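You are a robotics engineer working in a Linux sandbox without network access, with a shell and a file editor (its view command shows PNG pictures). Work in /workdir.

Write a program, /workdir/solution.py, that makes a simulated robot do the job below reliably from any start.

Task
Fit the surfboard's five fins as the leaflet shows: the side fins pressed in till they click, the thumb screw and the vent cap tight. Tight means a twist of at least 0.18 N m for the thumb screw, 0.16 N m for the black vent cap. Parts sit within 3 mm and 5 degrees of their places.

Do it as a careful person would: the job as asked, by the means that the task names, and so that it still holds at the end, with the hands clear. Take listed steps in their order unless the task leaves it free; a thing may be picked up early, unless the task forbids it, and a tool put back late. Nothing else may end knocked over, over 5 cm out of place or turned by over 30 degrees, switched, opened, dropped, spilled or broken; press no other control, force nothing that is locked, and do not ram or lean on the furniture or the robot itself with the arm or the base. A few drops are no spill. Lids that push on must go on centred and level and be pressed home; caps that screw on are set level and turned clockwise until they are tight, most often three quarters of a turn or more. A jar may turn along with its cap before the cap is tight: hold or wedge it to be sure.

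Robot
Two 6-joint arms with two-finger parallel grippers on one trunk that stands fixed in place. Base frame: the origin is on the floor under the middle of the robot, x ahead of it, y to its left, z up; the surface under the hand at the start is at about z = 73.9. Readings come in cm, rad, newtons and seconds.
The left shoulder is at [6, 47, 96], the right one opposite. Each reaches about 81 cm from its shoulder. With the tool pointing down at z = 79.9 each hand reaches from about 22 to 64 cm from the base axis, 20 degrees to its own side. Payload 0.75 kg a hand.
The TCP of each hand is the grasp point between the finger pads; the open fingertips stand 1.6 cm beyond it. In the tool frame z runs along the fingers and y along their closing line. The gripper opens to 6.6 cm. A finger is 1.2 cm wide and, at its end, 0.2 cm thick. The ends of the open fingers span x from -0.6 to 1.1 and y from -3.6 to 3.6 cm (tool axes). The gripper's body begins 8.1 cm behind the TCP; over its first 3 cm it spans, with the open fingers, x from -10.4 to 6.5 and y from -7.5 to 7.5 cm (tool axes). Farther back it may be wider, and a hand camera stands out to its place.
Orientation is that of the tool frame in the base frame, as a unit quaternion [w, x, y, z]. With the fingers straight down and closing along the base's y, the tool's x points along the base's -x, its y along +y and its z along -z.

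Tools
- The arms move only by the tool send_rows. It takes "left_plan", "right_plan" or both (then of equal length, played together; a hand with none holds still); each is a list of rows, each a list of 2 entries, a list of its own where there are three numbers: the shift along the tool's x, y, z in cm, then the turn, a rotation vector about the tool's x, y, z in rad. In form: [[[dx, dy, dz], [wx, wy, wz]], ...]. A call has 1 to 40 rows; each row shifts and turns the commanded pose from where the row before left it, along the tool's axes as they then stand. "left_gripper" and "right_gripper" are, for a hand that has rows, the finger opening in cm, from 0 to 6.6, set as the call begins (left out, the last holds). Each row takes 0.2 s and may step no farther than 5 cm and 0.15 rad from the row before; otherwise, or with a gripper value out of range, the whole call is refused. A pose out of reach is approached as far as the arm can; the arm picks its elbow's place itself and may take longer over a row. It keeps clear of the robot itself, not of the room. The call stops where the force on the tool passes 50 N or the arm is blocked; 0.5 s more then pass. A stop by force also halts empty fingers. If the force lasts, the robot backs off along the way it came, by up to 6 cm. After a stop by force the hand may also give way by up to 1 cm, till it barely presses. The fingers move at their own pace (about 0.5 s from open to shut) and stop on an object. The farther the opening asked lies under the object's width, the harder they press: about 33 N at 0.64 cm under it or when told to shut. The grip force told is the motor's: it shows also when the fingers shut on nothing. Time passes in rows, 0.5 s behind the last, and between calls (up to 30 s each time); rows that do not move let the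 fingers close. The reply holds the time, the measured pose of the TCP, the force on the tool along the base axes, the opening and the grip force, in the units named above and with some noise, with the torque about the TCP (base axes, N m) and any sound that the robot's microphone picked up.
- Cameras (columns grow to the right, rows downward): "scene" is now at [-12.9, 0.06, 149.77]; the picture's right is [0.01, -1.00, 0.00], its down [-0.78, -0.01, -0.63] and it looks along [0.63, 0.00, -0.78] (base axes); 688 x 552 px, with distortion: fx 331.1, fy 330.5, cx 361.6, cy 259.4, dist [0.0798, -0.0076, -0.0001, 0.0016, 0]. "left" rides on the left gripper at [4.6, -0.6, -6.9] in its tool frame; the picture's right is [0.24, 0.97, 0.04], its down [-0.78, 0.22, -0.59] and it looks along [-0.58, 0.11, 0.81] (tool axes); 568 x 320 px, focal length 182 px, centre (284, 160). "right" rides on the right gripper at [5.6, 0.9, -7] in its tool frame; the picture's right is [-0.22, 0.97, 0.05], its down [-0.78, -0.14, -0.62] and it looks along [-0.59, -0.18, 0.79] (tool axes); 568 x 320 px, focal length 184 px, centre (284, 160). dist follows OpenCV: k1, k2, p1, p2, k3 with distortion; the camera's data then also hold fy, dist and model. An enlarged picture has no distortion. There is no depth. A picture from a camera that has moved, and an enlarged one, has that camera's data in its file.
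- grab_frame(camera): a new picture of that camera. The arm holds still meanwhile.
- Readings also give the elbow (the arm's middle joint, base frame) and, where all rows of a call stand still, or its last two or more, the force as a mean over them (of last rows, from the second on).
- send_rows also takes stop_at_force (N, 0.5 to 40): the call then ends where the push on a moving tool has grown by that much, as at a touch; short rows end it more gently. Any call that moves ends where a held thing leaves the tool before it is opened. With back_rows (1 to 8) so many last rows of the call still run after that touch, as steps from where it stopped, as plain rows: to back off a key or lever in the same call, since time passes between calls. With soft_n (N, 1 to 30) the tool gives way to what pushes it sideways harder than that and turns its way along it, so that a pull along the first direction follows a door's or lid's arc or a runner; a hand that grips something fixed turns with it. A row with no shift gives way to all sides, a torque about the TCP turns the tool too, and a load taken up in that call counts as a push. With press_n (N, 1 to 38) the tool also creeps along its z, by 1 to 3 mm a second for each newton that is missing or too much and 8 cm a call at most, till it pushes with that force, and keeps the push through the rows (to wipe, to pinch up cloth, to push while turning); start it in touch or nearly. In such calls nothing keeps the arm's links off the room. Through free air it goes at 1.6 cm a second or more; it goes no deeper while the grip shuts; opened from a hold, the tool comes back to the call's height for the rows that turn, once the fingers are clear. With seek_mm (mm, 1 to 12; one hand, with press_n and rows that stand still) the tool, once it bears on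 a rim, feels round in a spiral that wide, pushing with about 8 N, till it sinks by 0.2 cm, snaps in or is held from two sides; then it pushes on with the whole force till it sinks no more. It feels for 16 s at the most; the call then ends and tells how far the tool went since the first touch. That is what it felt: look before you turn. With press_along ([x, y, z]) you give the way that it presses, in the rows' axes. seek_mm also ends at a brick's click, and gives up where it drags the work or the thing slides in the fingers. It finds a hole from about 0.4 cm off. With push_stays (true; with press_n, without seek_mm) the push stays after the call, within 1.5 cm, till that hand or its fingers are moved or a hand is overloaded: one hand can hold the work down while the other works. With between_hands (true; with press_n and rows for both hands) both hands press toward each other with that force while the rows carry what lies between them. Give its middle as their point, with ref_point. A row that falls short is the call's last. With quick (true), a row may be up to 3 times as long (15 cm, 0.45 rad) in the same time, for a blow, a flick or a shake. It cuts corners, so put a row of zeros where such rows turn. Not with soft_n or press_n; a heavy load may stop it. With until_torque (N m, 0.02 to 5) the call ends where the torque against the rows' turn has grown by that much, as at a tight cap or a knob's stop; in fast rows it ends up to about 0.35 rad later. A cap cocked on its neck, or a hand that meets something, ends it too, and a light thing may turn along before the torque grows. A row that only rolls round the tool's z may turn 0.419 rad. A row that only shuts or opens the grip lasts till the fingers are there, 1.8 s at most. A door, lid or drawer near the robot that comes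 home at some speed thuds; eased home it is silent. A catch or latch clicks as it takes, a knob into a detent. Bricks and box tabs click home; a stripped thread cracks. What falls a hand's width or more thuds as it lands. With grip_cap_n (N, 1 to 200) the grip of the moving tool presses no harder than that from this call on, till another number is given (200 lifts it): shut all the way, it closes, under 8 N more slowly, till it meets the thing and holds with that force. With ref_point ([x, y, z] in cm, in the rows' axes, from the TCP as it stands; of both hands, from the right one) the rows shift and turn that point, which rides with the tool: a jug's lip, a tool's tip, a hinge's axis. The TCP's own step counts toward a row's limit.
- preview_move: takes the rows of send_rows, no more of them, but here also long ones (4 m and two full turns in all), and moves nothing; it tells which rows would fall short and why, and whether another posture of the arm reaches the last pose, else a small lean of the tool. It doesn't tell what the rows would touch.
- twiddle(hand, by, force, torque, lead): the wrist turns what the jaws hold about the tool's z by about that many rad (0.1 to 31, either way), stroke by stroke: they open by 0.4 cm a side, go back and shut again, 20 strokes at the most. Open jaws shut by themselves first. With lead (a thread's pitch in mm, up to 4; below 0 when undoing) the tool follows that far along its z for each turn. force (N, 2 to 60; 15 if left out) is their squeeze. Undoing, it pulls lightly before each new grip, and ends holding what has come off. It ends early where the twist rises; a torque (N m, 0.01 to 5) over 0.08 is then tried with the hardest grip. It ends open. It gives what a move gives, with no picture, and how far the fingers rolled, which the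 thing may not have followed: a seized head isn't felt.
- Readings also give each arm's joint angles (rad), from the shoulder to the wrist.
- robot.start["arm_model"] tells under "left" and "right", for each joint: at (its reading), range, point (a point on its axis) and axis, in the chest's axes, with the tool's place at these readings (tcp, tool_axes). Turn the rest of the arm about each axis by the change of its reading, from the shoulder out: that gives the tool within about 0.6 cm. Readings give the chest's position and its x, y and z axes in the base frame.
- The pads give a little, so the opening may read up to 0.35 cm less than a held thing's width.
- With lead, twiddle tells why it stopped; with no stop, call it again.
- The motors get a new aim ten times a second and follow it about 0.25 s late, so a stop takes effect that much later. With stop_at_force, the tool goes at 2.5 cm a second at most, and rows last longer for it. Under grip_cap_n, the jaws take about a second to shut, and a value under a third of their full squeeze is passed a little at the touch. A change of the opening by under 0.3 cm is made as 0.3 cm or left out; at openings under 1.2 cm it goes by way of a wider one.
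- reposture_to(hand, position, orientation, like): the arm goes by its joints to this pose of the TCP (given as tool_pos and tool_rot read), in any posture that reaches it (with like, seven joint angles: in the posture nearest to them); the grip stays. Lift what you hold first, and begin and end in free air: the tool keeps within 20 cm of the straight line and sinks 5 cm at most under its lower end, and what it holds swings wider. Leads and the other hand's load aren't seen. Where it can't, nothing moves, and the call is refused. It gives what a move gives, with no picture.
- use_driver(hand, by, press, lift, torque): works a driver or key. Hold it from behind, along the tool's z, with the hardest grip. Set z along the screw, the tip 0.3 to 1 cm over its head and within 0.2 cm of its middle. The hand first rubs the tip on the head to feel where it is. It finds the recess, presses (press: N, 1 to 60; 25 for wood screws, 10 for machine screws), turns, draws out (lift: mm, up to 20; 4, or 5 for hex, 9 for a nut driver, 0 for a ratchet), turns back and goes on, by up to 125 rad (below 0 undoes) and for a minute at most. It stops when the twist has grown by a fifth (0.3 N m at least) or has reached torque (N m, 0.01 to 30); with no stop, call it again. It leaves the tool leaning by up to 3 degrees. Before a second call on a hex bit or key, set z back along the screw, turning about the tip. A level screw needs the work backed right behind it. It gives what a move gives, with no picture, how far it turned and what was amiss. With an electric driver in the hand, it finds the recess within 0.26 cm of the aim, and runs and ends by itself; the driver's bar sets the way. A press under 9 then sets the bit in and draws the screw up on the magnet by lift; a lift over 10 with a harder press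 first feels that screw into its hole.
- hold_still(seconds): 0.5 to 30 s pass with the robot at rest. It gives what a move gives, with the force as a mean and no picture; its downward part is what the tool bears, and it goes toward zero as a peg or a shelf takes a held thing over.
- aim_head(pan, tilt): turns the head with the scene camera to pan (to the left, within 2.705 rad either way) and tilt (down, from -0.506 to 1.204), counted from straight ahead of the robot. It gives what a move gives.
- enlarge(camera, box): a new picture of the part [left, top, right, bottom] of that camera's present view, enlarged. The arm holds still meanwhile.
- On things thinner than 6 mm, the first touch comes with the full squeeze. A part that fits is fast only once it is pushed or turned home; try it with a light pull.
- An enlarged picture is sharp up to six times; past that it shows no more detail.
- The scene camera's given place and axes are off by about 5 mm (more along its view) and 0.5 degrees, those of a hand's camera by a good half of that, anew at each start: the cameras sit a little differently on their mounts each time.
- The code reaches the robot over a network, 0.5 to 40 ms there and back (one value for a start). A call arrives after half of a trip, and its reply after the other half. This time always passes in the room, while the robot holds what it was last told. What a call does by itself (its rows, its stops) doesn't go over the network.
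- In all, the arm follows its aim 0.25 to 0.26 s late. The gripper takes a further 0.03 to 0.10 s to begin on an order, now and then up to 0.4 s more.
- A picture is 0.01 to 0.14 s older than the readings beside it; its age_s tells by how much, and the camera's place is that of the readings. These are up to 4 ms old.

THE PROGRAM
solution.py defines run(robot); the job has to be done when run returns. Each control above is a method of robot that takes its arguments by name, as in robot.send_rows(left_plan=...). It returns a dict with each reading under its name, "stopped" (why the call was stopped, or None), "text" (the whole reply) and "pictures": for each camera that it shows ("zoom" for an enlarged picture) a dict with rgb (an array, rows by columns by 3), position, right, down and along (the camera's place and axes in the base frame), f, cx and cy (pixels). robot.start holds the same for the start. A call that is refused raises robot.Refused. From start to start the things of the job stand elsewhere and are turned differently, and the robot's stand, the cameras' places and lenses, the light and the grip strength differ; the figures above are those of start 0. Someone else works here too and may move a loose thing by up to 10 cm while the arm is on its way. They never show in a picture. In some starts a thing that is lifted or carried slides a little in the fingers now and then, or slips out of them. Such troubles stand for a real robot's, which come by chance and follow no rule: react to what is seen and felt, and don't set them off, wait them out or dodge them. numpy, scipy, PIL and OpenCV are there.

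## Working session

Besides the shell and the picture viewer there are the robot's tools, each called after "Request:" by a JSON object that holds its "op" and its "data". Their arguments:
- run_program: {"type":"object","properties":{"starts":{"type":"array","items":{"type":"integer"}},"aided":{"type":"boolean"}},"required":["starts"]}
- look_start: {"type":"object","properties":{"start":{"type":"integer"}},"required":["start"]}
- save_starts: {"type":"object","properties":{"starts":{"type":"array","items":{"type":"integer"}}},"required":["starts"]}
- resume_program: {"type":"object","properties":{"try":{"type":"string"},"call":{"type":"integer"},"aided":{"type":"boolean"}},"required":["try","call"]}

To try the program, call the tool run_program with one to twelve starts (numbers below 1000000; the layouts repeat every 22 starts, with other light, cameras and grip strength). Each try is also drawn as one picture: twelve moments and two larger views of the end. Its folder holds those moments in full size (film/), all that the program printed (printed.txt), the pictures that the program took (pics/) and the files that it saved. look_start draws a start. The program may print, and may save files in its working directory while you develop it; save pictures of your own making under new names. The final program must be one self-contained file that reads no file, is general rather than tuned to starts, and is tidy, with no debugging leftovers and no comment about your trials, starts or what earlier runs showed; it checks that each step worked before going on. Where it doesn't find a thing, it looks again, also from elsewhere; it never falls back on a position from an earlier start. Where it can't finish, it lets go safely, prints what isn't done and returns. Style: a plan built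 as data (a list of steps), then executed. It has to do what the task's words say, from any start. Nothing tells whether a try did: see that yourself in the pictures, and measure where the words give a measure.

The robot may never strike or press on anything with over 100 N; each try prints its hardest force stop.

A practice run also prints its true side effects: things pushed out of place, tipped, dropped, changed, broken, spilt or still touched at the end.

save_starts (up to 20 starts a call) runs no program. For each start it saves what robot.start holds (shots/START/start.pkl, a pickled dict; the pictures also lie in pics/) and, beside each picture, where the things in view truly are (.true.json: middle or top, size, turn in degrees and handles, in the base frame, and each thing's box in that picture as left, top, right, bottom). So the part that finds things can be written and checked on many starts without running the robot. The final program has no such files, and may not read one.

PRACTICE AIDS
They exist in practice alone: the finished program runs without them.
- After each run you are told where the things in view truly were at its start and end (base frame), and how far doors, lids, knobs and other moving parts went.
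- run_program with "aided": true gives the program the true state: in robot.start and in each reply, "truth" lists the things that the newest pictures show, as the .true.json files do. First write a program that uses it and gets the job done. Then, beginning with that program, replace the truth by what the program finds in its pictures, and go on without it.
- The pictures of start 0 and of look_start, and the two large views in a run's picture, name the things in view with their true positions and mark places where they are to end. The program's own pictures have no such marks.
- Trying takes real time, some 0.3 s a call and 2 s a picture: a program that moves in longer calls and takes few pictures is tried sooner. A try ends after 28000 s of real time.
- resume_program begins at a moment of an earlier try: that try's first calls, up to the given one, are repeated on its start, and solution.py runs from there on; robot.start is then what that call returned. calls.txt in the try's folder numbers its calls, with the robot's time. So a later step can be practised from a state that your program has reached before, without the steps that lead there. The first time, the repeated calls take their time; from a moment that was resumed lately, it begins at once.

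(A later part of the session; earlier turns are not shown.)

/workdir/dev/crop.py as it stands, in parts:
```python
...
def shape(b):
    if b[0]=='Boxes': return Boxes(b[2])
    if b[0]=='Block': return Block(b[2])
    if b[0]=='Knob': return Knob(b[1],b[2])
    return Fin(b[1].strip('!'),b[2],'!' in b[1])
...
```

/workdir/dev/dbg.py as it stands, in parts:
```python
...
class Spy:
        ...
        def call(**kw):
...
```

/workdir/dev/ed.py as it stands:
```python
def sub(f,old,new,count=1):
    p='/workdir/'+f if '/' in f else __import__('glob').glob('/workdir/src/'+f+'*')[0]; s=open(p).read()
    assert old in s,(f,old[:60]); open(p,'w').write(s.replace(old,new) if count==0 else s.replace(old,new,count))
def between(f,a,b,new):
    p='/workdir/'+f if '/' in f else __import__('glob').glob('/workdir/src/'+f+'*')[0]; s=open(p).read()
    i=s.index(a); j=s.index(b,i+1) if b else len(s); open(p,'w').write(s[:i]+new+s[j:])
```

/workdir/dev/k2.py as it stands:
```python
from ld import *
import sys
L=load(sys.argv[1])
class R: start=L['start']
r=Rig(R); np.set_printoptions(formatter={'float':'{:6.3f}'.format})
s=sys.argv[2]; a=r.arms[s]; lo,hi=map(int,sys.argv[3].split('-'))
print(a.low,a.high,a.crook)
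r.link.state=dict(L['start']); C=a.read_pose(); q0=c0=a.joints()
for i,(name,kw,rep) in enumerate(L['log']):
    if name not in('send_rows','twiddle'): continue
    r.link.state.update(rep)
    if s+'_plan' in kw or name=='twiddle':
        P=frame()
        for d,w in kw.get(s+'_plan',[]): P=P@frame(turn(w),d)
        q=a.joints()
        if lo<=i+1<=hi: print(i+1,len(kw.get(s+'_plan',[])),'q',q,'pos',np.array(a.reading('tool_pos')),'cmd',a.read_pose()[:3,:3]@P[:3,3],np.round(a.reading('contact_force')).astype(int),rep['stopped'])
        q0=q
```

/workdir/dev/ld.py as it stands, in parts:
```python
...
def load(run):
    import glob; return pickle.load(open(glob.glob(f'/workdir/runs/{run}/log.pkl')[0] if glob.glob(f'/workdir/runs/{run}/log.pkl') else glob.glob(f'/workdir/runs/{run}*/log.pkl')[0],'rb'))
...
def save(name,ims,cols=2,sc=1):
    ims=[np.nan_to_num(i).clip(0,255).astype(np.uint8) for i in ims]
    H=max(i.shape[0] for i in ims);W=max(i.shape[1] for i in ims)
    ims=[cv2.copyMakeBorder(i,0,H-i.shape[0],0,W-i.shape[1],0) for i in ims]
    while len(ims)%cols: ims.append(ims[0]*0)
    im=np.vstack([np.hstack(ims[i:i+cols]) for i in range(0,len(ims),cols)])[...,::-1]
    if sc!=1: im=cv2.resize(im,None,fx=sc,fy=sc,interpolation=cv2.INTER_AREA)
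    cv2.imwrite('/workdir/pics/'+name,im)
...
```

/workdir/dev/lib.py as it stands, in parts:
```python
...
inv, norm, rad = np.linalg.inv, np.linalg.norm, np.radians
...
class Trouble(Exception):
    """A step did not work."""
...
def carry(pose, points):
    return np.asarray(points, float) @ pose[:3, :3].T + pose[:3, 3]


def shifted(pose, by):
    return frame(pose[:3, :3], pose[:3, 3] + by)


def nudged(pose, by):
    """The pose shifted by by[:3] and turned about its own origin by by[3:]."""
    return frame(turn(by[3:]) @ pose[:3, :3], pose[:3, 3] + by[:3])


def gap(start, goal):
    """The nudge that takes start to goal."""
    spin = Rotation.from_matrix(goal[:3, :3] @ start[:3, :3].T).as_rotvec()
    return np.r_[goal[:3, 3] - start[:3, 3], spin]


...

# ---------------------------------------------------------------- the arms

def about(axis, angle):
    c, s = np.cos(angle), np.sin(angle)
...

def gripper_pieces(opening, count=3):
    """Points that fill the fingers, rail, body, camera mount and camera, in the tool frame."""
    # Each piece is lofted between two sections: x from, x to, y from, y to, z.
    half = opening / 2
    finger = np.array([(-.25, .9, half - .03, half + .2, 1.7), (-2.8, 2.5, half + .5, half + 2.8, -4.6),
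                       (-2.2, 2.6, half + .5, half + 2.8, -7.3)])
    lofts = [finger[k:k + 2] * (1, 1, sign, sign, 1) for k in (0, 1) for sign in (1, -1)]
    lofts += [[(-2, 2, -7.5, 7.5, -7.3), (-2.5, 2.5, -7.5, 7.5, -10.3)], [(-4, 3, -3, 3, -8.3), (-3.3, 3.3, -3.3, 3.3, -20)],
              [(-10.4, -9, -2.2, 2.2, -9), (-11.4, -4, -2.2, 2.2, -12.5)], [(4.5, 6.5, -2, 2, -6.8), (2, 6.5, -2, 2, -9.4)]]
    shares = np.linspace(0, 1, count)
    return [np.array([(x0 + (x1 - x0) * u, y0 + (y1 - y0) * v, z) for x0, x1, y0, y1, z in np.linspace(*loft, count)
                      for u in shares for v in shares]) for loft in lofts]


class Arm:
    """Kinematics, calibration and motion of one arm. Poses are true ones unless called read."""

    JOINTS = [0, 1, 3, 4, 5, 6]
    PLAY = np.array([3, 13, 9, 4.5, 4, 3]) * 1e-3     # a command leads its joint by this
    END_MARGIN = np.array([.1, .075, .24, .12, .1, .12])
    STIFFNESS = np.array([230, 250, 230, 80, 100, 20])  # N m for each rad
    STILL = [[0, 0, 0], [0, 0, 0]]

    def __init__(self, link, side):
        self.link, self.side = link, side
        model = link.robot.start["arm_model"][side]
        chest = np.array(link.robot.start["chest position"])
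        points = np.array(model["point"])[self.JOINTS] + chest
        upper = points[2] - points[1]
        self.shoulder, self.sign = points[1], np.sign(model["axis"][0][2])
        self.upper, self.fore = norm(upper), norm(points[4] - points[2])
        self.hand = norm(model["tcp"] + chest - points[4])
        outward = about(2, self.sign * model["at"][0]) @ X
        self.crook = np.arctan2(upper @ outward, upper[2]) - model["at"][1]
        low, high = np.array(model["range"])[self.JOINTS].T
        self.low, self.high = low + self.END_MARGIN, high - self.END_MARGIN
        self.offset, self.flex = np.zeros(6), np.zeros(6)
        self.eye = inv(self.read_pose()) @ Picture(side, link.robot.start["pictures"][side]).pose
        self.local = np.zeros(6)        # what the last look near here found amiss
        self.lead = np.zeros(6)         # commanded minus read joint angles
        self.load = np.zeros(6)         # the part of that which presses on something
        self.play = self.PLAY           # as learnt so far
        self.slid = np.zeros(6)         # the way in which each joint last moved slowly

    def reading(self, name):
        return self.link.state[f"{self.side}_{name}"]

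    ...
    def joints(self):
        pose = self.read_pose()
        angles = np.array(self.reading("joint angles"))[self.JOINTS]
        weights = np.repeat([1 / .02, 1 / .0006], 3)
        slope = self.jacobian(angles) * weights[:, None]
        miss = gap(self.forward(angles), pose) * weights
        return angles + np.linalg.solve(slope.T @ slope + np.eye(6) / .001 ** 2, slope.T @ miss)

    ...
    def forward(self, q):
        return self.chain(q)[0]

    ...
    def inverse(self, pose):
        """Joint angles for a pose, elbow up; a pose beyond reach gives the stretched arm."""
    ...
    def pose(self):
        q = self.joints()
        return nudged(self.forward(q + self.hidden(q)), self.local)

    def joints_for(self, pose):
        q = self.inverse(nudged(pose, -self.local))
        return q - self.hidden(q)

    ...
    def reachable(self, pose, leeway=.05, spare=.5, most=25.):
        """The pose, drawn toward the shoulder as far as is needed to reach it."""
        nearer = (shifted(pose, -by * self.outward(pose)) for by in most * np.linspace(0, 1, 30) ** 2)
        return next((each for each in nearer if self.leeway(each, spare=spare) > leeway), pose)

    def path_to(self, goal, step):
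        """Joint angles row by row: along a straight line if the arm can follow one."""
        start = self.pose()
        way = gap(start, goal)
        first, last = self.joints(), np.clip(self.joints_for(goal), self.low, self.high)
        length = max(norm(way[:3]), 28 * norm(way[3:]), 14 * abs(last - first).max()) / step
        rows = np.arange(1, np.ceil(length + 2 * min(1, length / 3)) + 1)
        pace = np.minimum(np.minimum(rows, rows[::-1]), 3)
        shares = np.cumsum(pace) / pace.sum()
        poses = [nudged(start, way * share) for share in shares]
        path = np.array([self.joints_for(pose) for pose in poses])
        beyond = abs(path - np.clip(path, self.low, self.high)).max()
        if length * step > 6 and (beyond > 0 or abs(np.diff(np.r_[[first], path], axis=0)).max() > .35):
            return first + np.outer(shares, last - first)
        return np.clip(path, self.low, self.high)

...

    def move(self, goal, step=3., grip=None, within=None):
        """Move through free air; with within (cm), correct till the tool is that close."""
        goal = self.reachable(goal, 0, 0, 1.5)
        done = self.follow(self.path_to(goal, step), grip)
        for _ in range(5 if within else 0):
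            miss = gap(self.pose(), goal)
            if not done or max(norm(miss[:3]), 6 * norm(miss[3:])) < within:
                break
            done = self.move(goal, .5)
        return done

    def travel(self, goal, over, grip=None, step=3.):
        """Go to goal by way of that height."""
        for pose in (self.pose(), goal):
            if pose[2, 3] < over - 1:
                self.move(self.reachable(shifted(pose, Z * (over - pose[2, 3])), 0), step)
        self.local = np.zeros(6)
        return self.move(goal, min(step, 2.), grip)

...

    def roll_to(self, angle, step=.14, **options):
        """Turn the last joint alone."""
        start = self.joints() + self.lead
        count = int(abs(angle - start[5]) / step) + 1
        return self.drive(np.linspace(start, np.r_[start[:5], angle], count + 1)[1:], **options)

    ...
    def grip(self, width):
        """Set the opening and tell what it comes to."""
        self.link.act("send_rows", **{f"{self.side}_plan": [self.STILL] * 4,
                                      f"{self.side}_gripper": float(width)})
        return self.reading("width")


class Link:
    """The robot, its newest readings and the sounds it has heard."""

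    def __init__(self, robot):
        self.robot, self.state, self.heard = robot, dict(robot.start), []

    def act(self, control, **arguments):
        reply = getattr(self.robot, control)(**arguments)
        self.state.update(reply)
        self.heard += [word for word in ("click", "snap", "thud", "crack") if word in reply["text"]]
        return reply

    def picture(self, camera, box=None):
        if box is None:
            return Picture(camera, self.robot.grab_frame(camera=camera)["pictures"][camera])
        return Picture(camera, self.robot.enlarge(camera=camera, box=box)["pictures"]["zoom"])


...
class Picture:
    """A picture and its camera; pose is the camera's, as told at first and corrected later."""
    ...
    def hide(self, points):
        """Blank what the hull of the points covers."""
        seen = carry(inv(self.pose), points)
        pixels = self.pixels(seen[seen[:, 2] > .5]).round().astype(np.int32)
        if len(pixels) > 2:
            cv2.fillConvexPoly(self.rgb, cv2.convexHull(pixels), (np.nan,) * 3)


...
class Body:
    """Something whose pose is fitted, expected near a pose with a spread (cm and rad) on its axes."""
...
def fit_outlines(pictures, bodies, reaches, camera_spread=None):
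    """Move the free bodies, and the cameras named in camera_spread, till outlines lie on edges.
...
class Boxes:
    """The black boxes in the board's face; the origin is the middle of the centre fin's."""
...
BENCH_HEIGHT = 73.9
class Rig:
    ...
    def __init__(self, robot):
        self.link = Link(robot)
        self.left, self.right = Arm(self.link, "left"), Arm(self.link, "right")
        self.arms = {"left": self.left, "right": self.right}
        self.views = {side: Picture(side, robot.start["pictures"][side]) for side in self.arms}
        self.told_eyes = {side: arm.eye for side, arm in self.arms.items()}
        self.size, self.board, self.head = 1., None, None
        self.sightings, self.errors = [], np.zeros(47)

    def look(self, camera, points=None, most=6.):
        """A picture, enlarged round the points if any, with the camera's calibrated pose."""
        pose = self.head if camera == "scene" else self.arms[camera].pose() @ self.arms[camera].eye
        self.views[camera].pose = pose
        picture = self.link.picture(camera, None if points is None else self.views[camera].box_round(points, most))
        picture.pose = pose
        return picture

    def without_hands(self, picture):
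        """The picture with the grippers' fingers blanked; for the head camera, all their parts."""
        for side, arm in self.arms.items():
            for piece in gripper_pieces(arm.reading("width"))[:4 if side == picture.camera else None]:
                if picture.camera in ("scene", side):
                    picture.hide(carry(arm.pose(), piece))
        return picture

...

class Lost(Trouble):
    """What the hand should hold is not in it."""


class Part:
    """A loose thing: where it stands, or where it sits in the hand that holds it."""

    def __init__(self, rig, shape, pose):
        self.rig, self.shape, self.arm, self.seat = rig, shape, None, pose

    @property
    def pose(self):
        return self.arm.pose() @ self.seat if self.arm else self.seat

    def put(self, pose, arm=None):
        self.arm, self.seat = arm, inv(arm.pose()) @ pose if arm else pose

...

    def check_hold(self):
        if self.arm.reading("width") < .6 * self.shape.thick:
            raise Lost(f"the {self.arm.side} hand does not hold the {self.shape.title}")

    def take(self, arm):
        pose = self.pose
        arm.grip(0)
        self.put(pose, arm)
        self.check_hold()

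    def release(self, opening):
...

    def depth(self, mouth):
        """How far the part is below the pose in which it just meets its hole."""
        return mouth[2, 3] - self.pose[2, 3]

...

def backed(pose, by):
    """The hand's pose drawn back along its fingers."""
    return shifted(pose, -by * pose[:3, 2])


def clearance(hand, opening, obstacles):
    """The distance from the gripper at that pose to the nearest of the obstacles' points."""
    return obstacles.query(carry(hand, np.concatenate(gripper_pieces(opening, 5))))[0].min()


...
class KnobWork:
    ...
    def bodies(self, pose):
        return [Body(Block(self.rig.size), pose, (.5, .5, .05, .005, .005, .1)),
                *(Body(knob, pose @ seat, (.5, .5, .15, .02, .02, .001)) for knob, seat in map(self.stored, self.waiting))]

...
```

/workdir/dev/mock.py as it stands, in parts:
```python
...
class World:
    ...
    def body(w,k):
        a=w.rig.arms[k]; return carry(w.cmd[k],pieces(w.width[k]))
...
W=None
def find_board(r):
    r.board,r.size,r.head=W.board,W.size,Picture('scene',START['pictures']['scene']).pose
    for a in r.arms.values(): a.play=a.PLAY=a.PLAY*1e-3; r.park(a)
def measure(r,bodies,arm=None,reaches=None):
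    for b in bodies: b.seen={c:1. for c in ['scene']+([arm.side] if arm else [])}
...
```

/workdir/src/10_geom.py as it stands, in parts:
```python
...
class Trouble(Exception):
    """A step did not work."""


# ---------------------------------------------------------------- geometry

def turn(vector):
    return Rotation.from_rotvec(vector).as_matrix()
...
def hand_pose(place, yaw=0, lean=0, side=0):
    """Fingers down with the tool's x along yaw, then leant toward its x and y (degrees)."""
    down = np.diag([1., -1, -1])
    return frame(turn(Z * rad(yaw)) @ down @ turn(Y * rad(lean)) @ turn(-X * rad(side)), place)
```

```bash
cd /workdir/dev && python k2.py 019_start5 right 133-140 | cut -c1-150;  python k2.py 019_start12 right 127-146 | cut -c1-150; python k2.py 019_start3 right 133-142 | cut -c1-150; grep -h 'take.*holder' ../runs/019_*/out.txt
```

```text
[-2.954 -1.740  0.275 -2.934 -1.733 -2.934] [ 2.954  1.147  2.867  2.934  2.099  2.934] 0.19565347195646982
133 4 q [ 1.000  0.625  2.159 -1.423  0.796  2.656] pos [37.210 -24.510 74.920] cmd [ 0.000  0.000  0.000] [1 2 0] None
134 7 q [ 1.000  0.529  2.183 -1.355  0.804  2.558] pos [37.140 -24.560 77.720] cmd [-0.048 -0.045  2.955] [ 2  2 -5] None
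135 12 q [ 0.998  0.142  2.141 -1.027  0.955  2.039] pos [37.290 -24.260 91.330] cmd [ 0.291  0.489 13.830] [ 0  0 -4] None
136 40 q [ 0.818  0.886  0.870  0.806  0.879 -1.178] pos [43.760  9.500 92.010] cmd [-33.426 -7.438 -1.433] [-3 -2 -1] None
137 6 q [ 0.814  0.959  0.922  0.884  0.795 -1.291] pos [44.050  9.370 86.330] cmd [ 0.085 -0.484 -6.269] [0 1 0] None
140 5 q [ 0.818  0.960  0.965  0.913  0.757 -1.331] pos [43.770  9.220 85.030] cmd [-0.427  0.251  0.403] [ 5  4 -3] None
[-2.954 -1.740  0.275 -2.934 -1.733 -2.934] [ 2.954  1.147  2.867  2.934  2.099  2.934] 0.19616529672382416
128 6 q [ 0.952  0.633  1.802 -1.393  0.808  2.274] pos [46.030 -15.300 81.670] cmd [-0.456  0.215 -3.574] [ 1 -9 38] None
129 10 q [ 0.949  0.634  1.802 -1.388  0.806  2.292] pos [46.050 -15.420 81.560] cmd [-1.958 -0.077 -3.405] [ 0 -1  4] stopped in row 7 (right hand): 
132 7 q [ 0.945  0.635  1.802 -1.374  0.806  2.293] pos [46.050 -15.680 81.380] cmd [-2.482 -0.240 -4.194] [ 4 -6 32] None
133 13 q [ 0.938  0.637  1.804 -1.367  0.804  2.308] pos [46.140 -16.060 81.170] cmd [-0.254 -0.089 -0.543] [ 5 -5 33] None
134 14 q [ 0.981  0.734  1.833 -1.348  0.792  2.183] pos [42.970 -16.640 75.610] cmd [-0.583 -0.759 -1.588] [-1 -2  3] None
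135 9 q [ 0.979  0.703  1.816 -1.362  0.800  2.190] pos [43.930 -15.730 77.600] cmd [ 1.368  1.151  3.463] [ 1  1 -3] None
136 3 q [ 0.980  0.690  1.816 -1.363  0.802  2.198] pos [44.030 -15.500 78.250] cmd [-0.108  0.408  0.591] [ 1  2 -3] None
137 7 q [ 0.980  0.767  1.789 -1.417  0.792  2.293] pos [44.180 -15.270 75.540] cmd [-0.395 -0.361 -4.730] [-6 -6 13] None
138 3 q [ 0.978  0.769  1.799 -1.439  0.792  2.315] pos [44.190 -15.470 75.420] cmd [-0.408 -0.533 -0.572] [ 0 -2 12] None
139 3 q [ 0.978  0.770  1.791 -1.414  0.791  2.306] pos [44.140 -15.480 75.350] cmd [ 0.127  0.337  0.131] [-5 -8 16] None
140 4 q [ 0.977  0.770  1.794 -1.428  0.791  2.311] pos [44.200 -15.480 75.350] cmd [-0.249 -0.347 -0.318] [-2 -3 15] None
141 3 q [ 0.977  0.770  1.798 -1.436  0.789  2.322] pos [44.200 -15.500 75.330] cmd [-0.091 -0.104 -0.101] [ 0 -2 15] None
142 4 q [ 0.977  0.772  1.793 -1.428  0.791  2.316] pos [44.200 -15.460 75.300] cmd [ 0.272  0.416  0.260] [-5 -8 19] None
143 4 q [ 0.978  0.776  1.789 -1.422  0.791  2.276] pos [44.150 -15.420 75.130] cmd [ 0.000  0.000  0.000] [-1 -2 11] None
144 7 q [ 0.979  0.703  1.821 -1.362  0.792  2.188] pos [43.760 -15.710 77.400] cmd [ 0.261  0.048  4.598] [ 3  2 -4] None
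145 12 q [ 0.983  0.369  1.803 -1.060  0.929  1.739] pos [43.430 -15.990 91.650] cmd [ 0.174  0.114 14.506] [ 1  1 -4] None
146 36 q [ 0.917  1.021  0.641  0.622  0.931 -1.015] pos [40.670 13.670 89.810] cmd [-27.842 -9.898 -1.525] [-7 -7  0] None
[-2.954 -1.740  0.275 -2.934 -1.733 -2.934] [ 2.954  1.147  2.867  2.934  2.099  2.934] 0.1958755713371855
133 8 q [ 1.080  0.503  2.305 -1.346  0.674  2.638] pos [31.800 -24.520 75.400] cmd [ 0.207  0.204 -3.615] [ 0 -2  1] None
134 4 q [ 1.080  0.506  2.302 -1.347  0.673  2.635] pos [31.840 -24.410 75.350] cmd [ 0.000  0.000  0.000] [-1 -1  0] None
135 7 q [ 1.081  0.397  2.321 -1.225  0.691  2.484] pos [31.550 -24.550 78.200] cmd [-0.212 -0.220  3.523] [ 2  2 -5] None
136 12 q [ 1.089 -0.011  2.245 -0.805  0.923  1.890] pos [30.990 -24.010 91.500] cmd [ 0.128  0.726 13.629] [ 0  0 -5] None
137 35 q [ 0.806  0.766  1.014  0.639  0.884 -0.942] pos [43.850  5.740 92.510] cmd [-31.404  6.996  1.869] [-6 -6 -2] None
138 6 q [ 0.799  0.827  1.085  0.734  0.770 -1.067] pos [44.260  5.670 87.340] cmd [ 0.252 -0.298 -5.822] [1 2 0] None
141 4 q [ 0.799  0.843  1.101  0.753  0.736 -1.090] pos [44.420  5.630 86.080] cmd [-0.112  0.086 -1.223] [2 0 0] None
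142 2 q [ 0.799  0.843  1.102  0.749  0.739 -1.085] pos [44.360  5.580 86.000] cmd [ 0.109  0.115  1.832] [ 5  6 -4] None
take #143 screw holder right [-3.62 -0.02 3.31][ 180. -48.1 -179.8] 4.69
take #177 screw holder right [-3.56 -0.15 3.46][179.9 -48.2 179.7] 4.67
take #146 screw holder right [-4.06 0.02 0.72][ 179.8 -10.1 -179.9] 4.54
take #922 screw holder right [-4.13 0.08 0.96][179.8 -10.4 179.9] 4.51
take #134 screw holder right [-3.09 -0.11 1.97][-179.6 -39.9 179.6] 4.99
take #606 screw holder right [-2.96 -0.09 2.02][-179.8 -40.1 179.8] 4.99
take #165 screw holder right [-1.73 -0.17 0.36][-179.9 -20.3 179.8] 5.02
take #619 screw holder right [-1.94 0.06 0.46][ 179.6 -19.7 -180. ] 5.02
take #133 screw holder right [-0.67 0.17 0.33][-180. -48.3 179.8] 4.72
take #162 screw holder right [-0.85 0.01 0.12][-179.4 -40. 179.9] 5.24
take #675 screw holder right [-0.83 0.05 -0.01][ 179.8 -40. -179.8] 5.24
take #134 screw holder right [-0.56 -0.23 0.14][-179.7 -40.2 179.8] 4.94
```

```bash
cd /workdir/dev && python k2.py 017_start2 left 256-263 | cut -c1-170; python - <<'E'
from ld import *
import glob
for run,ns in (('017_start2',range(259,268)),('019_start2',range(222,229)),('019_start7',range(134,143))):
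    L=load(run); print(run)
    for n in ns:
        if n>len(L['log']): break
        name,kw,rep=L['log'][n-1]
        print(' ',n,name,rep.get('clock'),rep.get('left_width'),rep.get('right_width'),[(t['name'],t['centre'],t.get('yaw'),t.get('tilt')) for t in rep.get('truth') or [] if 'screw' in t['name'] or 'cap' in t['name']] if name!='send_rows' else '')
# holder moves
for f in sorted(glob.glob('../runs/01[0-9]_*/log.pkl')):
    L=pickle.load(open(f,'rb')); last={}
    for n,(name,kw,rep) in enumerate([('',{},L['start'])]+L['log']):
        if name in('send_rows','hold_still'): continue
        for t in rep.get('truth') or []:
            if t['name'] in('fin holder','leaflet') or (t['name']=='screw holder' and t['centre'][2]<77):
                c=np.array(t['centre'][:2])
                if t['name'] in last and norm(c-last[t['name']])>1.2: print(f[8:20],n,t['name'],last[t['name']],c)
                last[t['name']]=c
E
```

```text
[-2.954 -1.740  0.275 -2.934 -1.733 -2.934] [ 2.954  1.147  2.867  2.934  2.099  2.934] 0.19601311029580287
256 2 q [ 0.393  0.517  1.483  0.017  1.159 -2.719] pos [49.240 28.760 86.700] cmd [-0.038 -0.276 -1.060] [-4  3  0] None
257 2 q [ 0.393  0.519  1.478  0.016  1.164 -2.717] pos [49.260 28.750 86.710] cmd [-0.047 -0.164 -0.264] [-5  3  4] None
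258 3 q [ 0.392  0.520  1.478  0.019  1.165 -2.723] pos [49.260 28.750 86.710] cmd [-0.377  0.223 -0.241] [-1  1  6] None
259 3 q [ 0.393  0.521  1.468  0.018  1.181 -2.722] pos [49.250 28.740 86.930] cmd [ 0.515 -0.221  2.128] [ 1  0 -3] None
260 2 q [ 0.397  0.519  1.470  0.014  1.182 -2.713] pos [49.150 28.610 86.970] cmd [-0.359 -0.198 -0.165] [ 5 -1  1] None
261 1 q [ 0.402  0.517  1.470  0.013  1.182 -2.711] pos [49.090 28.440 87.060] cmd [-0.301  0.039 -1.484] [0 0 0] stopped in row 1 (left hand): the held thing left the to
262 1 q [ 0.401  0.518  1.470  0.018  1.183 -2.716] pos [49.020 28.410 86.980] cmd [-0.164  0.144 -0.804] [0 0 3] None
263 1 q [ 0.398  0.518  1.470  0.025  1.182 -2.717] pos [49.030 28.410 86.980] cmd [ 0.017  0.050 -0.063] [-1 -1  5] None
017_start2
  259 send_rows 330.6 2.16 6.57 
  260 send_rows 331.6 2.06 6.57 
  261 send_rows 332.5 0.0 6.57 
  262 send_rows 333.2 0.0 6.57 
  263 send_rows 334.0 0.0 6.57 
  264 send_rows 334.7 0.0 6.57 
  265 send_rows 335.5 0.0 6.57 
  266 send_rows 336.6 0.0 6.57 
019_start2
  222 send_rows 301.2 2.2 6.57 
  223 send_rows 304.0 2.2 6.57 
  224 send_rows 306.3 0.0 6.57 
  225 send_rows 308.6 0.0 6.57 
  226 send_rows 311.0 0.0 6.57 
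  227 send_rows 312.5 0.0 6.57 
  228 send_rows 313.5 0.0 6.57 
019_start7
  134 send_rows 189.9 3.16 4.94 
  135 send_rows 191.8 3.16 4.94 
  136 send_rows 194.2 3.16 0.0 
  137 send_rows 201.9 3.16 0.0 
  138 send_rows 203.4 3.16 0.0 
  139 enlarge None None None [('thumb screw', [47.1, -23.6, 76.8], 168.0, 0), ('black vent cap', [53.2, -24.9, 76.8], 167.0, 0), ('screw holder', [50.1, -24.2, 75.4], -101.0, 0)]
  140 grab_frame None None None [('thumb screw', [47.1, -23.6, 76.8], 168.0, 0), ('black vent cap', [53.2, -24.9, 76.8], 167.0, 0), ('screw holder', [50.1, -24.2, 75.4], -101.0, 0)]
  141 send_rows 205.0 3.16 0.0 
  142 send_rows 206.1 3.16 0.0 
019_start2/l 77 fin holder [48.7 -8.1] [47.5 -8.3]
019_start4/l 71 fin holder [48.2 -6.2] [39.5 -9.4]
019_start4/l 874 fin holder [39.7 -9.3] [48.7 -6.1]
019_start5/l 138 fin holder [50.1 -4.9] [51.3 -2.4]
019_start6/l 69 fin holder [48.4 -6.6] [46.2 -7. ]
019_start6/l 946 fin holder [46.3 -7. ] [49.1 -6.6]
```

```bash
cd /workdir && ls runs/019_start2/film runs/017_start2/film | head -40; python - <<'E'
from PIL import Image
ims=[Image.open(f'/workdir/runs/{r}/film.png').crop((0,600,1280,1000)) for r in ('017_start2','019_start2','019_start7')]
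o=Image.new('RGB',(1280,1200))
for i,m in enumerate(ims): o.paste(m,(0,400*i))
o.save('/workdir/pics/a.png')
E
```

```text
runs/017_start2/film:
00_0s.png
01_12s.png
02_39s.png
03_63s.png
04_83s.png
05_110s.png
06_132s.png
07_165s.png
08_198s.png
09_233s.png
10_293s.png
11_337s.png

runs/019_start2/film:
00_0s.png
01_12s.png
02_39s.png
03_63s.png
04_84s.png
05_102s.png
06_130s.png
07_155s.png
08_183s.png
09_218s.png
10_269s.png
11_313s.png
```

View /workdir/pics/a.png

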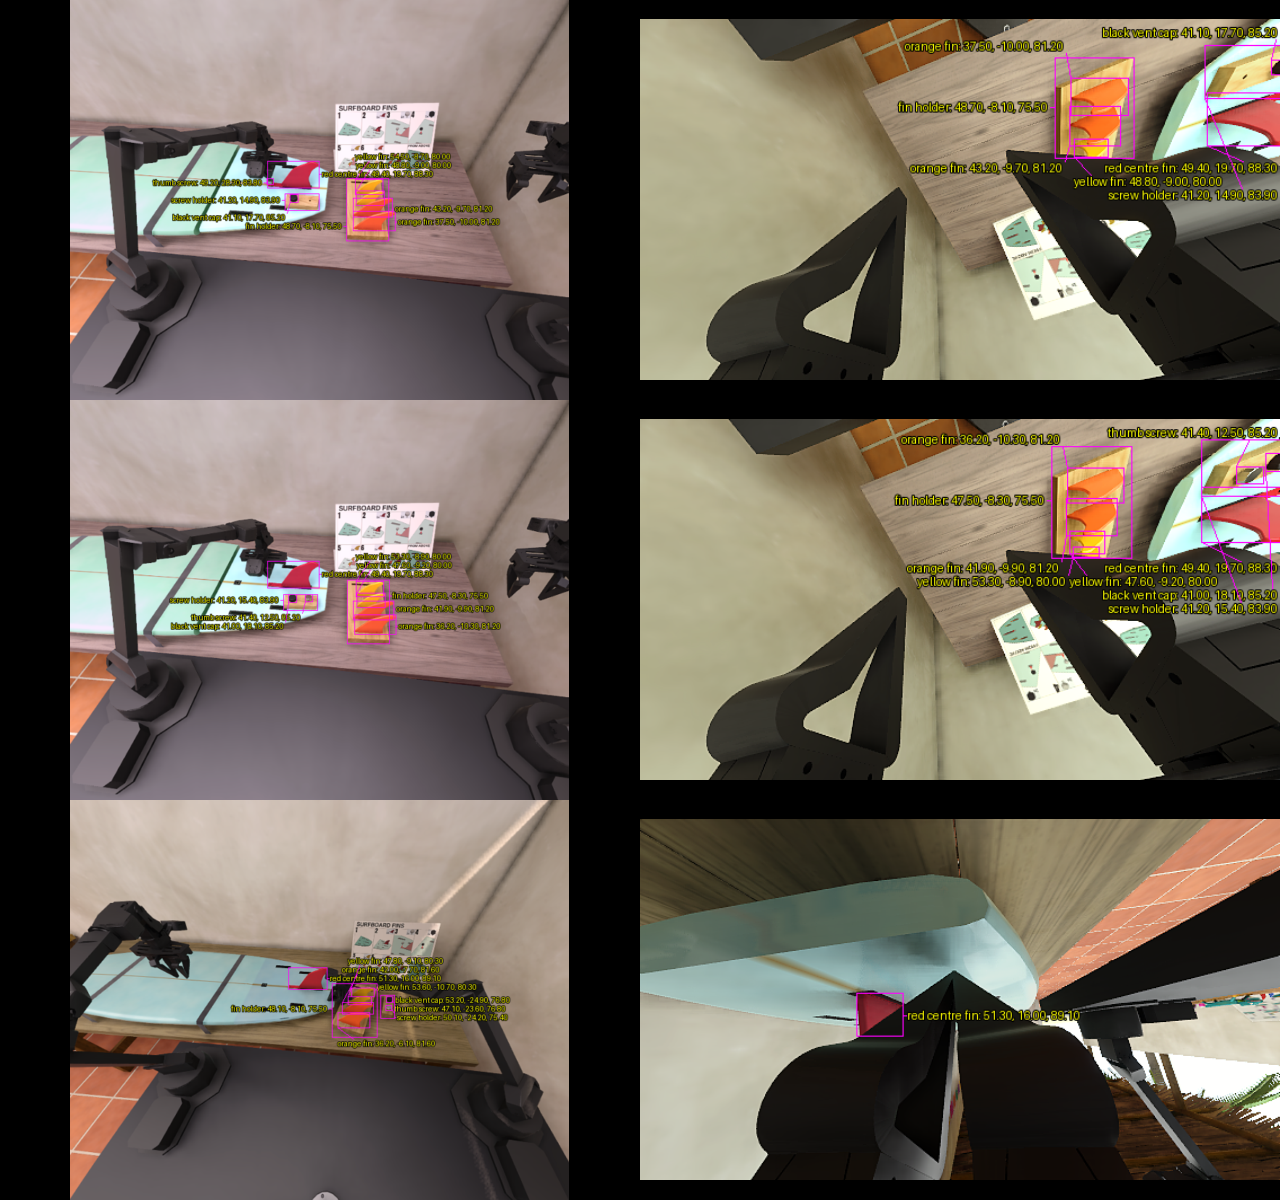

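```bash
cd /workdir/dev && cat ed.py && cp -r ../src ../src_019 && python - <<'E'
from ed import *
between('20','def gripper_pieces','class Arm:','''def gripper_lofts(opening):
    """Fingers, rail, body, camera mount and camera, each between two sections: x from, x to, y from, y to, z."""
    half = opening / 2
    finger = np.array([(-.25, .9, half - .03, half + .2, 1.7), (-2.8, 2.5, half + .5, half + 2.8, -4.6),
                       (-2.2, 2.6, half + .5, half + 2.8, -7.3)])
    other = finger[:, [0, 1, 3, 2, 4]] * (1, 1, -1, -1, 1)
    return np.array([finger[:2], other[:2], finger[1:], other[1:],
                     [(-2, 2, -7.5, 7.5, -7.3), (-2.5, 2.5, -7.5, 7.5, -10.3)],
                     [(-4, 3, -3, 3, -8.3), (-3.3, 3.3, -3.3, 3.3, -26)],
                     [(-10.4, -9, -2.2, 2.2, -9), (-11.4, -4, -2.2, 2.2, -12.5)],
                     [(4.5, 6.5, -2, 2, -6.8), (2, 6.5, -2, 2, -9.4)]])


def corners(loft):
    return np.array([(x, y, z) for x0, x1, y0, y1, z in np.linspace(*loft, 3) for x in (x0, x1) for y in (y0, y1)])


def clearance(hand, opening, points):
    """The distance from the gripper at that pose to the nearest point; below 0 where one is inside."""
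    points, least = carry(inv(hand), points), np.inf
    for front, back in gripper_lofts(opening):
        x0, x1, y0, y1 = (np.interp(points[:, 2], (back[4], front[4]), ends) for ends in zip(back[:4], front[:4]))
        beyond = np.array([np.maximum(low - values, values - high)
                           for values, low, high in zip(points.T, (x0, y0, back[4]), (x1, y1, front[4]))])
        least = min(least, (norm(np.maximum(beyond, 0), axis=0) + np.minimum(beyond.max(0), 0)).min())
    return least


''')
sub('20','''        self.lead = np.zeros(6)         # commanded minus read joint angles
        self.load = np.zeros(6)         # the part of that which presses on something
''','''        self.command = self.joints()    # the commanded joint angles, which lead the read ones
        self.load = np.zeros(6)         # the part of that lead which presses on something
''')
between('20','    def path_to','    def move(','''    def line_to(self, start, goal, count=40):
        """The joint angles along a straight line, or None if the arm cannot follow it."""
        way = gap(start, goal)
        path = np.array([self.joints_for(nudged(start, way * share)) for share in np.linspace(0, 1, count)])
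        allowed = np.clip(path, self.low, self.high)
        beyond = abs(path - allowed).max(1)
        if beyond.max() < max(beyond[0], beyond[-1]) + .01 and abs(np.diff(path, axis=0)).max() < 1:
            return allowed

    def path_to(self, goal, step):
        """Joint angles row by row, easing in and out: along a straight line if the arm can follow one."""
        path = self.line_to(self.pose(), goal)
        if path is None:
            path = np.linspace(self.joints(), np.clip(self.joints_for(goal), self.low, self.high), 10)
        ways = np.array([gap(*pair) for pair in itertools.pairwise(map(self.forward, path))])
        efforts = norm(ways[:, :3], axis=1), 28 * norm(ways[:, 3:], axis=1), 14 * abs(np.diff(path, axis=0)).max(1)
        lengths = np.r_[0, np.cumsum(np.max(efforts, 0) + 1e-9)] / step
        rows = np.arange(1, np.ceil(lengths[-1] + 2 * min(1, lengths[-1] / 3)) + 1)
        pace = np.minimum(np.minimum(rows, rows[::-1]), 3)
        return np.array([np.interp(lengths[-1] * np.cumsum(pace) / pace.sum(), lengths, q) for q in path.T]).T

    def drive(self, commands, grip=None, **options):
        """Send rows that take the commanded joint angles through commands; tell whether all ran."""
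        commands = [self.command, *np.clip(commands, self.low - .01, self.high + .01)]
        rows = []
        for before, after in itertools.pairwise(map(self.forward, commands)):
            way = gap(before, after)
            count = int(max(norm(way[:3]) / 4.8, norm(way[3:]) / .145)) + 1
            for k in range(count):
                axes = nudged(before, way * k / count)[:3, :3]
                rows.append((way.reshape(2, 3) @ axes / count).tolist())
        if grip is not None:
            options[f"{self.side}_gripper"] = float(grip)
        for k in range(0, len(rows), 40):
            reply = self.link.act("send_rows", **{f"{self.side}_plan": rows[k:k + 40]}, **options)
            stopped = reply["stopped"] or ""
            if stopped or "out of reach" in reply["text"]:
                self.command, self.load = self.joints(), np.zeros(6)
                if "left the tool" in stopped:
                    raise Trouble(f"something has slipped out of the {self.side} hand")
                if stopped and "torque" not in stopped:
                    raise Trouble(f"the {self.side} arm has met something")
                return False
        self.command = commands[-1]
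        return True

    def follow(self, path, grip=None, load=None):
        """Take the read joint angles through path, leading each joint by what its friction needs.

        load is a further lead that makes the tool press. In free air a joint that has moved
        slowly is taken to lead by just its play, and one that has turned back tells that play."""
        first, free = self.joints(), load is None and not self.load.any()
        lead = self.command - first if free else np.clip(self.command - first - self.load, -self.play, self.play)
        path = [*path, *[path[-1]] * (0 if free else 3 - len(path))]
        loads = np.linspace(self.load, np.zeros(6) if load is None else load, 4)
        commands, ways = [], np.zeros(6)
        for k, (before, q) in enumerate(itertools.pairwise([first, *path])):
            way = np.sign(q - before) * (abs(q - before) * len(path) > .0008)
            lead = np.where(way, way * np.clip(way * lead, self.play, 1.5 * self.play), lead)
            ways = np.where(way, way, ways)
            commands.append(q + lead + loads[min(k + 1, 3)])
        self.load = loads[-1]
        done = self.drive(commands, grip)
        last = self.joints()
        moved, lead = last - first, self.command - last
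        slid = ways * (done & free & (ways * moved > .001) & (abs(moved).max() < .04 * len(path)))
        learnt = self.play + .15 * (slid * self.slid < 0) * (slid * lead - self.play)
        self.play = np.clip(learnt, self.PLAY / 3, self.PLAY * 3)
        self.slid = np.where(abs(moved) > .001, slid, self.slid)
        lead = np.where(slid, (lead + slid * self.play) / 2, lead)
        self.command = last + (np.clip(lead, -self.play, self.play) if free and abs(moved).max() > .1 else lead)
        return done

''')
between('20','    def roll_to','    def grip','''    def roll_to(self, angle, pivot, step=.14, rest=0, **options):
        """Turn the last joint to the angle, round a point given in the tool frame, then rest for some rows."""
        start, middle = self.command, carry(self.forward(self.command), pivot)
        rolled = np.linspace(start, np.r_[start[:5], angle], int(abs(angle - start[5]) / step) + 2)[1:]
        commands = [self.inverse(shifted(pose, middle - carry(pose, pivot))) for pose in map(self.forward, rolled)]
        return self.drive(commands + commands[-1:] * rest, **options)

    def relax(self):
        """Stop pressing."""
        self.load = np.zeros(6)
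        self.drive(np.linspace(self.command, self.joints(), 4)[1:])

''')
sub('40','''for piece in gripper_pieces(arm.reading("width"))[:4 if side == picture.camera else None]:
                if picture.camera in ("scene", side):
                    picture.hide(carry(arm.pose(), piece))''','''for loft in gripper_lofts(arm.reading("width"))[:4 if side == picture.camera else None]:
                if picture.camera in ("scene", side):
                    picture.hide(carry(arm.pose(), corners(loft)))''')
E
grep -h "out of reach" ../runs/01[5-9]*/out.txt | cut -c1-260 | sed 's/#[0-9]*//' | sort | uniq -c | sort -rn | head -5;  grep -h "send_rows \[" ../runs/01[5-9]*/out.txt | sed 's/[0-9.]\+/N/g' | cut -c1-200 | sort | uniq -c | sort -rn | head -20
```

```text
def sub(f,old,new,count=1):
    p='/workdir/'+f if '/' in f else __import__('glob').glob('/workdir/src/'+f+'*')[0]; s=open(p).read()
    assert old in s,(f,old[:60]); open(p,'w').write(s.replace(old,new) if count==0 else s.replace(old,new,count))
def between(f,a,b,new):
    p='/workdir/'+f if '/' in f else __import__('glob').glob('/workdir/src/'+f+'*')[0]; s=open(p).read()
    i=s.index(a); j=s.index(b,i+1) if b else len(s); open(p,'w').write(s[:i]+new+s[j:])
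      1  send_rows ['left hand out of reach, approached as far as the arm can: row 40 (row 40: joint 6 at its end (1 is at the shoulder); short by 0.2 cm and 0.122 rad)']
      1  send_rows ['left hand out of reach, approached as far as the arm can: row 40 (row 40: joint 6 at its end (1 is at the shoulder); short by 0.1 cm and 0.122 rad)']
      1  send_rows ['left hand out of reach, approached as far as the arm can: row 39 (row 39: joint 6 at its end (1 is at the shoulder); short by 0.1 cm and 0.14 rad)']
      1  send_rows ['left hand out of reach, approached as far as the arm can: row 35 (row 35: joint 6 at its end (1 is at the shoulder); short by 0.2 cm and 0.07 rad)']
      1  send_rows ['left hand out of reach, approached as far as the arm can: row 34 (row 34: joint 6 at its end (1 is at the shoulder); short by 0.2 cm and 0.087 rad)']
    456 #N send_rows ['stopped in row N (left hand): the torque grew by the amount asked; the commanded pose is now the measured one']
    160 #N send_rows ['stops so far: N, the hardest at N N']
     16 #N send_rows ['heard: snap']
      7 #N send_rows ['left hand out of reach, approached as far as the arm can: row N (row N: joint N at its end (N is at the shoulder); short by N cm and N rad)']
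      2 #N send_rows ['stops so far: N, the hardest at N N', 'stopped in row N (left hand): the force on the tool passed its limit at N N (the readings are from after the stop); the commanded pose is now the 
      2 #N send_rows ['stopped in row N (left hand): the held thing left the tool; the commanded pose is now the measured one']
      1 #N send_rows ['the right wrist leant on something, up to N N', 'stops so far: N, the hardest at N N']
      1 #N send_rows ['stops so far: N, the hardest at N N', 'stopped in row N (right hand): the force on the tool passed its limit at N N (the readings are from after the stop); the commanded pose is now the
      1 #N send_rows ['stops so far: N, the hardest at N N', 'stopped in row N (left hand): the torque grew by the amount asked; the commanded pose is now the measured one']
      1 #N send_rows ['stops so far: N, the hardest at N N', 'stopped in row N (left hand): the held thing left the tool; the commanded pose is now the measured one']
      1 #N send_rows ['stopped in row N (right hand): the held thing left the tool; the commanded pose is now the measured one']
```

```bash
cd /workdir/dev && python - <<'E'
from ed import *
sub('10','''    """A step did not work."""
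''','''    """A step did not work."""


class Missing(Trouble):
    """A thing is not where it was looked for."""
''')
between('20','    def act(self','\n\n\n' if False else None,'''    def call(self, control, **arguments):
        try:
            reply = getattr(self.robot, control)(**arguments)
        except self.robot.Refused as refusal:
            raise Trouble(f"{control} was refused: {refusal}") from refusal
        self.clicks += "snap" in reply["text"] or "click" in reply["text"]
        return reply

    def act(self, control, **arguments):
        reply = self.call(control, **arguments)
        self.state.update(reply)
        return reply

    def picture(self, camera, box=None):
        if box is None:
            return Picture(camera, self.call("grab_frame", camera=camera)["pictures"][camera])
        return Picture(camera, self.call("enlarge", camera=camera, box=box)["pictures"]["zoom"])


''')
sub('20','''its newest readings and the sounds it has heard."""''','''its newest readings and the number of clicks it has heard."""''')
sub('20','self.robot, self.state, self.heard = robot, dict(robot.start), []','self.robot, self.state, self.clicks = robot, dict(robot.start), 0')
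sub('40','''        self.sightings, self.errors = [], np.zeros(47)
''','''        self.sightings, self.errors = [], np.zeros(47)
        self.carried = None
''')
between('40','    def measure','    def find_board','''    def measure(self, bodies, where, arm=None, reaches=(.8, .5, .3, .15)):
        """Fit the bodies to new pictures of the head and the arm; give the first one's pose and correct the arm's."""
        points = np.concatenate([carry(body.pose, body.shape.points) for body in bodies])
        pictures = [self.look("scene", np.r_[points + 1.5, points - 1.5])]
        if arm:
            pictures.append(self.without_hands(self.look(arm.side)))
        eyes = fit_outlines(pictures, [*bodies, Body(Boxes(self.size), self.board)], reaches,
                            arm and {arm.side: (.15, .004)})
        if max(bodies[0].seen.values()) < bodies[0].shape.SHOWS:
            raise Missing(f"the {bodies[0].shape.title} is not to be seen {where}")
        if arm:
            arm.local = arm.local + gap(arm.pose(), eyes[arm.side].pose @ inv(arm.eye))
        return bodies[0].pose

    def park(self, arm):
        """Take the hand up and out of the head camera's view of the work."""
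        arm.travel(hand_pose(arm.shoulder + [24, 6, 12], 180), BENCH_HEIGHT + 29)

    def draw_back(self):
        """Take each hand that carries nothing off the work."""
        if self.carried and not self.carried.is_in(self.carried.arm):
            self.carried = None
        for arm in self.arms.values():
            arm.relax()
            if not self.carried or self.carried.arm is not arm:
                if arm.reading("width") > .3:
                    arm.grip(min(6.6, arm.reading("width") + 1.3))
                arm.move(arm.reachable(backed(arm.pose(), 5), 0), 1.)
                self.park(arm)

''')
sub('10','''

# ---------------------------------------------------------------- the arms''','') if False else None
s=open('../src/10_geom.py').read().rstrip('\n')+'''


def backed(pose, by):
    """The hand's pose drawn back along its fingers."""
    return shifted(pose, -by * pose[:3, 2])


'''
open('../src/10_geom.py','w').write(s)
between('45','class Lost','class Part','')
between('45','def backed',None,'')
between('45','    def check_hold','    def depth','''    def is_in(self, arm):
        return arm.reading("width") > .6 * self.shape.thick

    def check_hold(self, arm):
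        if not self.is_in(arm):
            raise Trouble(f"the {arm.side} hand does not hold the {self.shape.title}")

    def clasp(self, arm):
        pose = self.pose
        arm.grip(0)
        self.check_hold(arm)
        self.put(pose, arm)

    def release(self, opening):
        arm, self.rig.carried = self.arm, None
        self.put(self.pose)
        arm.relax()
        arm.grip(opening)

''')
sub('45','''* Z)
        self.check_hold()''','''* Z)
        self.check_hold(self.arm)''')
E
python - <<'E'
import sys; sys.path.insert(0,'/workdir/dev')
from ld import *
import glob,collections
D=collections.defaultdict(list)
for f in sorted(glob.glob('../runs/019*/log.pkl')):
    L=pickle.load(open(f,'rb'))
    for ft in L['fits']:
        b=ft['bodies'][0]
        if b[0]!='Boxes': D[(b[1],len(ft['pics']),tuple(b[5][:3]))].append((max(b[6].values()),min(b[6].values()),b[6]['scene'],f[17:19].strip('/'),ft['n']))
for k,v in sorted(D.items()):
    v.sort(); print(k[0],k[1],np.array(k[2]),len(v),'max:',[(round(float(x[0]),2),x[3],x[4]) for x in v[:3]],'med',round(v[len(v)//2][0],2),'min of min',round(min(x[1] for x in v),2),'scene',round(min(x[2] for x in v),2))
print(L['log'][4][2]['text'][:200])
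E
```

```text
orange 2 [0.5 0.1 0.5] 32 max: [(0.72, '20', 1244), (0.73, '4', 882), (0.74, '3', 897)] med 0.85 min of min 0.15 scene 0.72
orange! 1 [0.1  0.03 0.5 ] 8 max: [(0.84, '4', 854), (0.85, '4', 923), (0.85, '6', 923)] med 0.85 min of min 0.84 scene 0.84
orange! 1 [0.6  0.6  0.15] 11 max: [(0.73, '6', 49), (0.75, '3', 785), (0.76, '4', 774)] med 0.77 min of min 0.73 scene 0.73
orange! 2 [0.6  0.6  0.15] 22 max: [(0.76, '2', 62), (0.76, '4', 54), (0.78, '3', 794)] med 0.82 min of min 0.45 scene 0.73
red 2 [0.5 0.1 0.5] 32 max: [(0.73, '3', 74), (0.75, '4', 96), (0.75, '5', 77)] med 0.85 min of min 0.05 scene 0.73
red! 1 [0.1  0.03 0.5 ] 8 max: [(0.86, '12', 120), (0.87, '2', 157), (0.88, '3', 118)] med 0.89 min of min 0.86 scene 0.86
red! 1 [0.6  0.6  0.15] 8 max: [(0.69, '4', 68), (0.73, '6', 66), (0.75, '3', 51)] med 0.76 min of min 0.69 scene 0.69
red! 2 [0.6  0.6  0.15] 16 max: [(0.67, '4', 80), (0.71, '6', 73), (0.71, '4', 72)] med 0.78 min of min 0.52 scene 0.67
screw 2 [0.03 0.03 0.3 ] 46 max: [(0.81, '6', 442), (0.83, '4', 419), (0.83, '4', 282)] med 0.89 min of min 0.52 scene 0.72
screw 2 [0.2 0.2 0.2] 6 max: [(0.63, '6', 218), (0.66, '4', 209), (0.67, '12', 193)] med 0.68 min of min 0.44 scene 0.63
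screw 2 [0.4  0.4  0.05] 21 max: [(0.87, '12', 180), (0.89, '20', 179), (0.89, '2', 215)] med 0.93 min of min 0.63 scene 0.76
screw holder 1 [0.5  0.5  0.05] 19 max: [(0.77, '12', 123), (0.79, '5', 120), (0.83, '7', 120)] med 0.94 min of min 0.77 scene 0.77
screw holder 2 [0.5  0.5  0.05] 36 max: [(0.17, '7', 140), (0.56, '5', 124), (0.56, '6', 151)] med 0.76 min of min 0.1 scene 0.1
vent 2 [0.03 0.03 0.3 ] 17 max: [(0.64, '6', 619), (0.64, '4', 540), (0.67, '6', 589)] med 0.69 min of min 0.47 scene 0.47
vent 2 [0.2 0.2 0.2] 4 max: [(0.56, '6', 574), (0.58, '20', 826), (0.61, '4', 518)] med 0.61 min of min 0.36 scene 0.56
vent 2 [0.4  0.4  0.05] 13 max: [(0.14, '5', 507), (1.0, '20', 795), (1.0, '20', 803)] med 1.0 min of min 0.11 scene 0.14
yellow 2 [0.5 0.1 0.5] 32 max: [(0.66, '20', 1063), (0.68, '4', 662), (0.68, '4', 729)] med 0.83 min of min 0.11 scene 0.66
yellow! 1 [0.1  0.03 0.5 ] 8 max: [(0.83, '4', 700), (0.85, '20', 1120), (0.85, '4', 772)] med 0.87 min of min 0.83 scene 0.83
yellow! 1 [0.6  0.6  0.15] 8 max: [(0.63, '20', 1037), (0.73, '3', 713), (0.73, '6', 777)] med 0.77 min of min 0.63 scene 0.63
yellow! 2 [0.6  0.6  0.15] 16 max: [(0.67, '3', 717), (0.74, '3', 637), (0.75, '3', 630)] med 0.83 min of min 0.59 scene 0.59
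5.98 times; it has an f, cx and cy of its own
```

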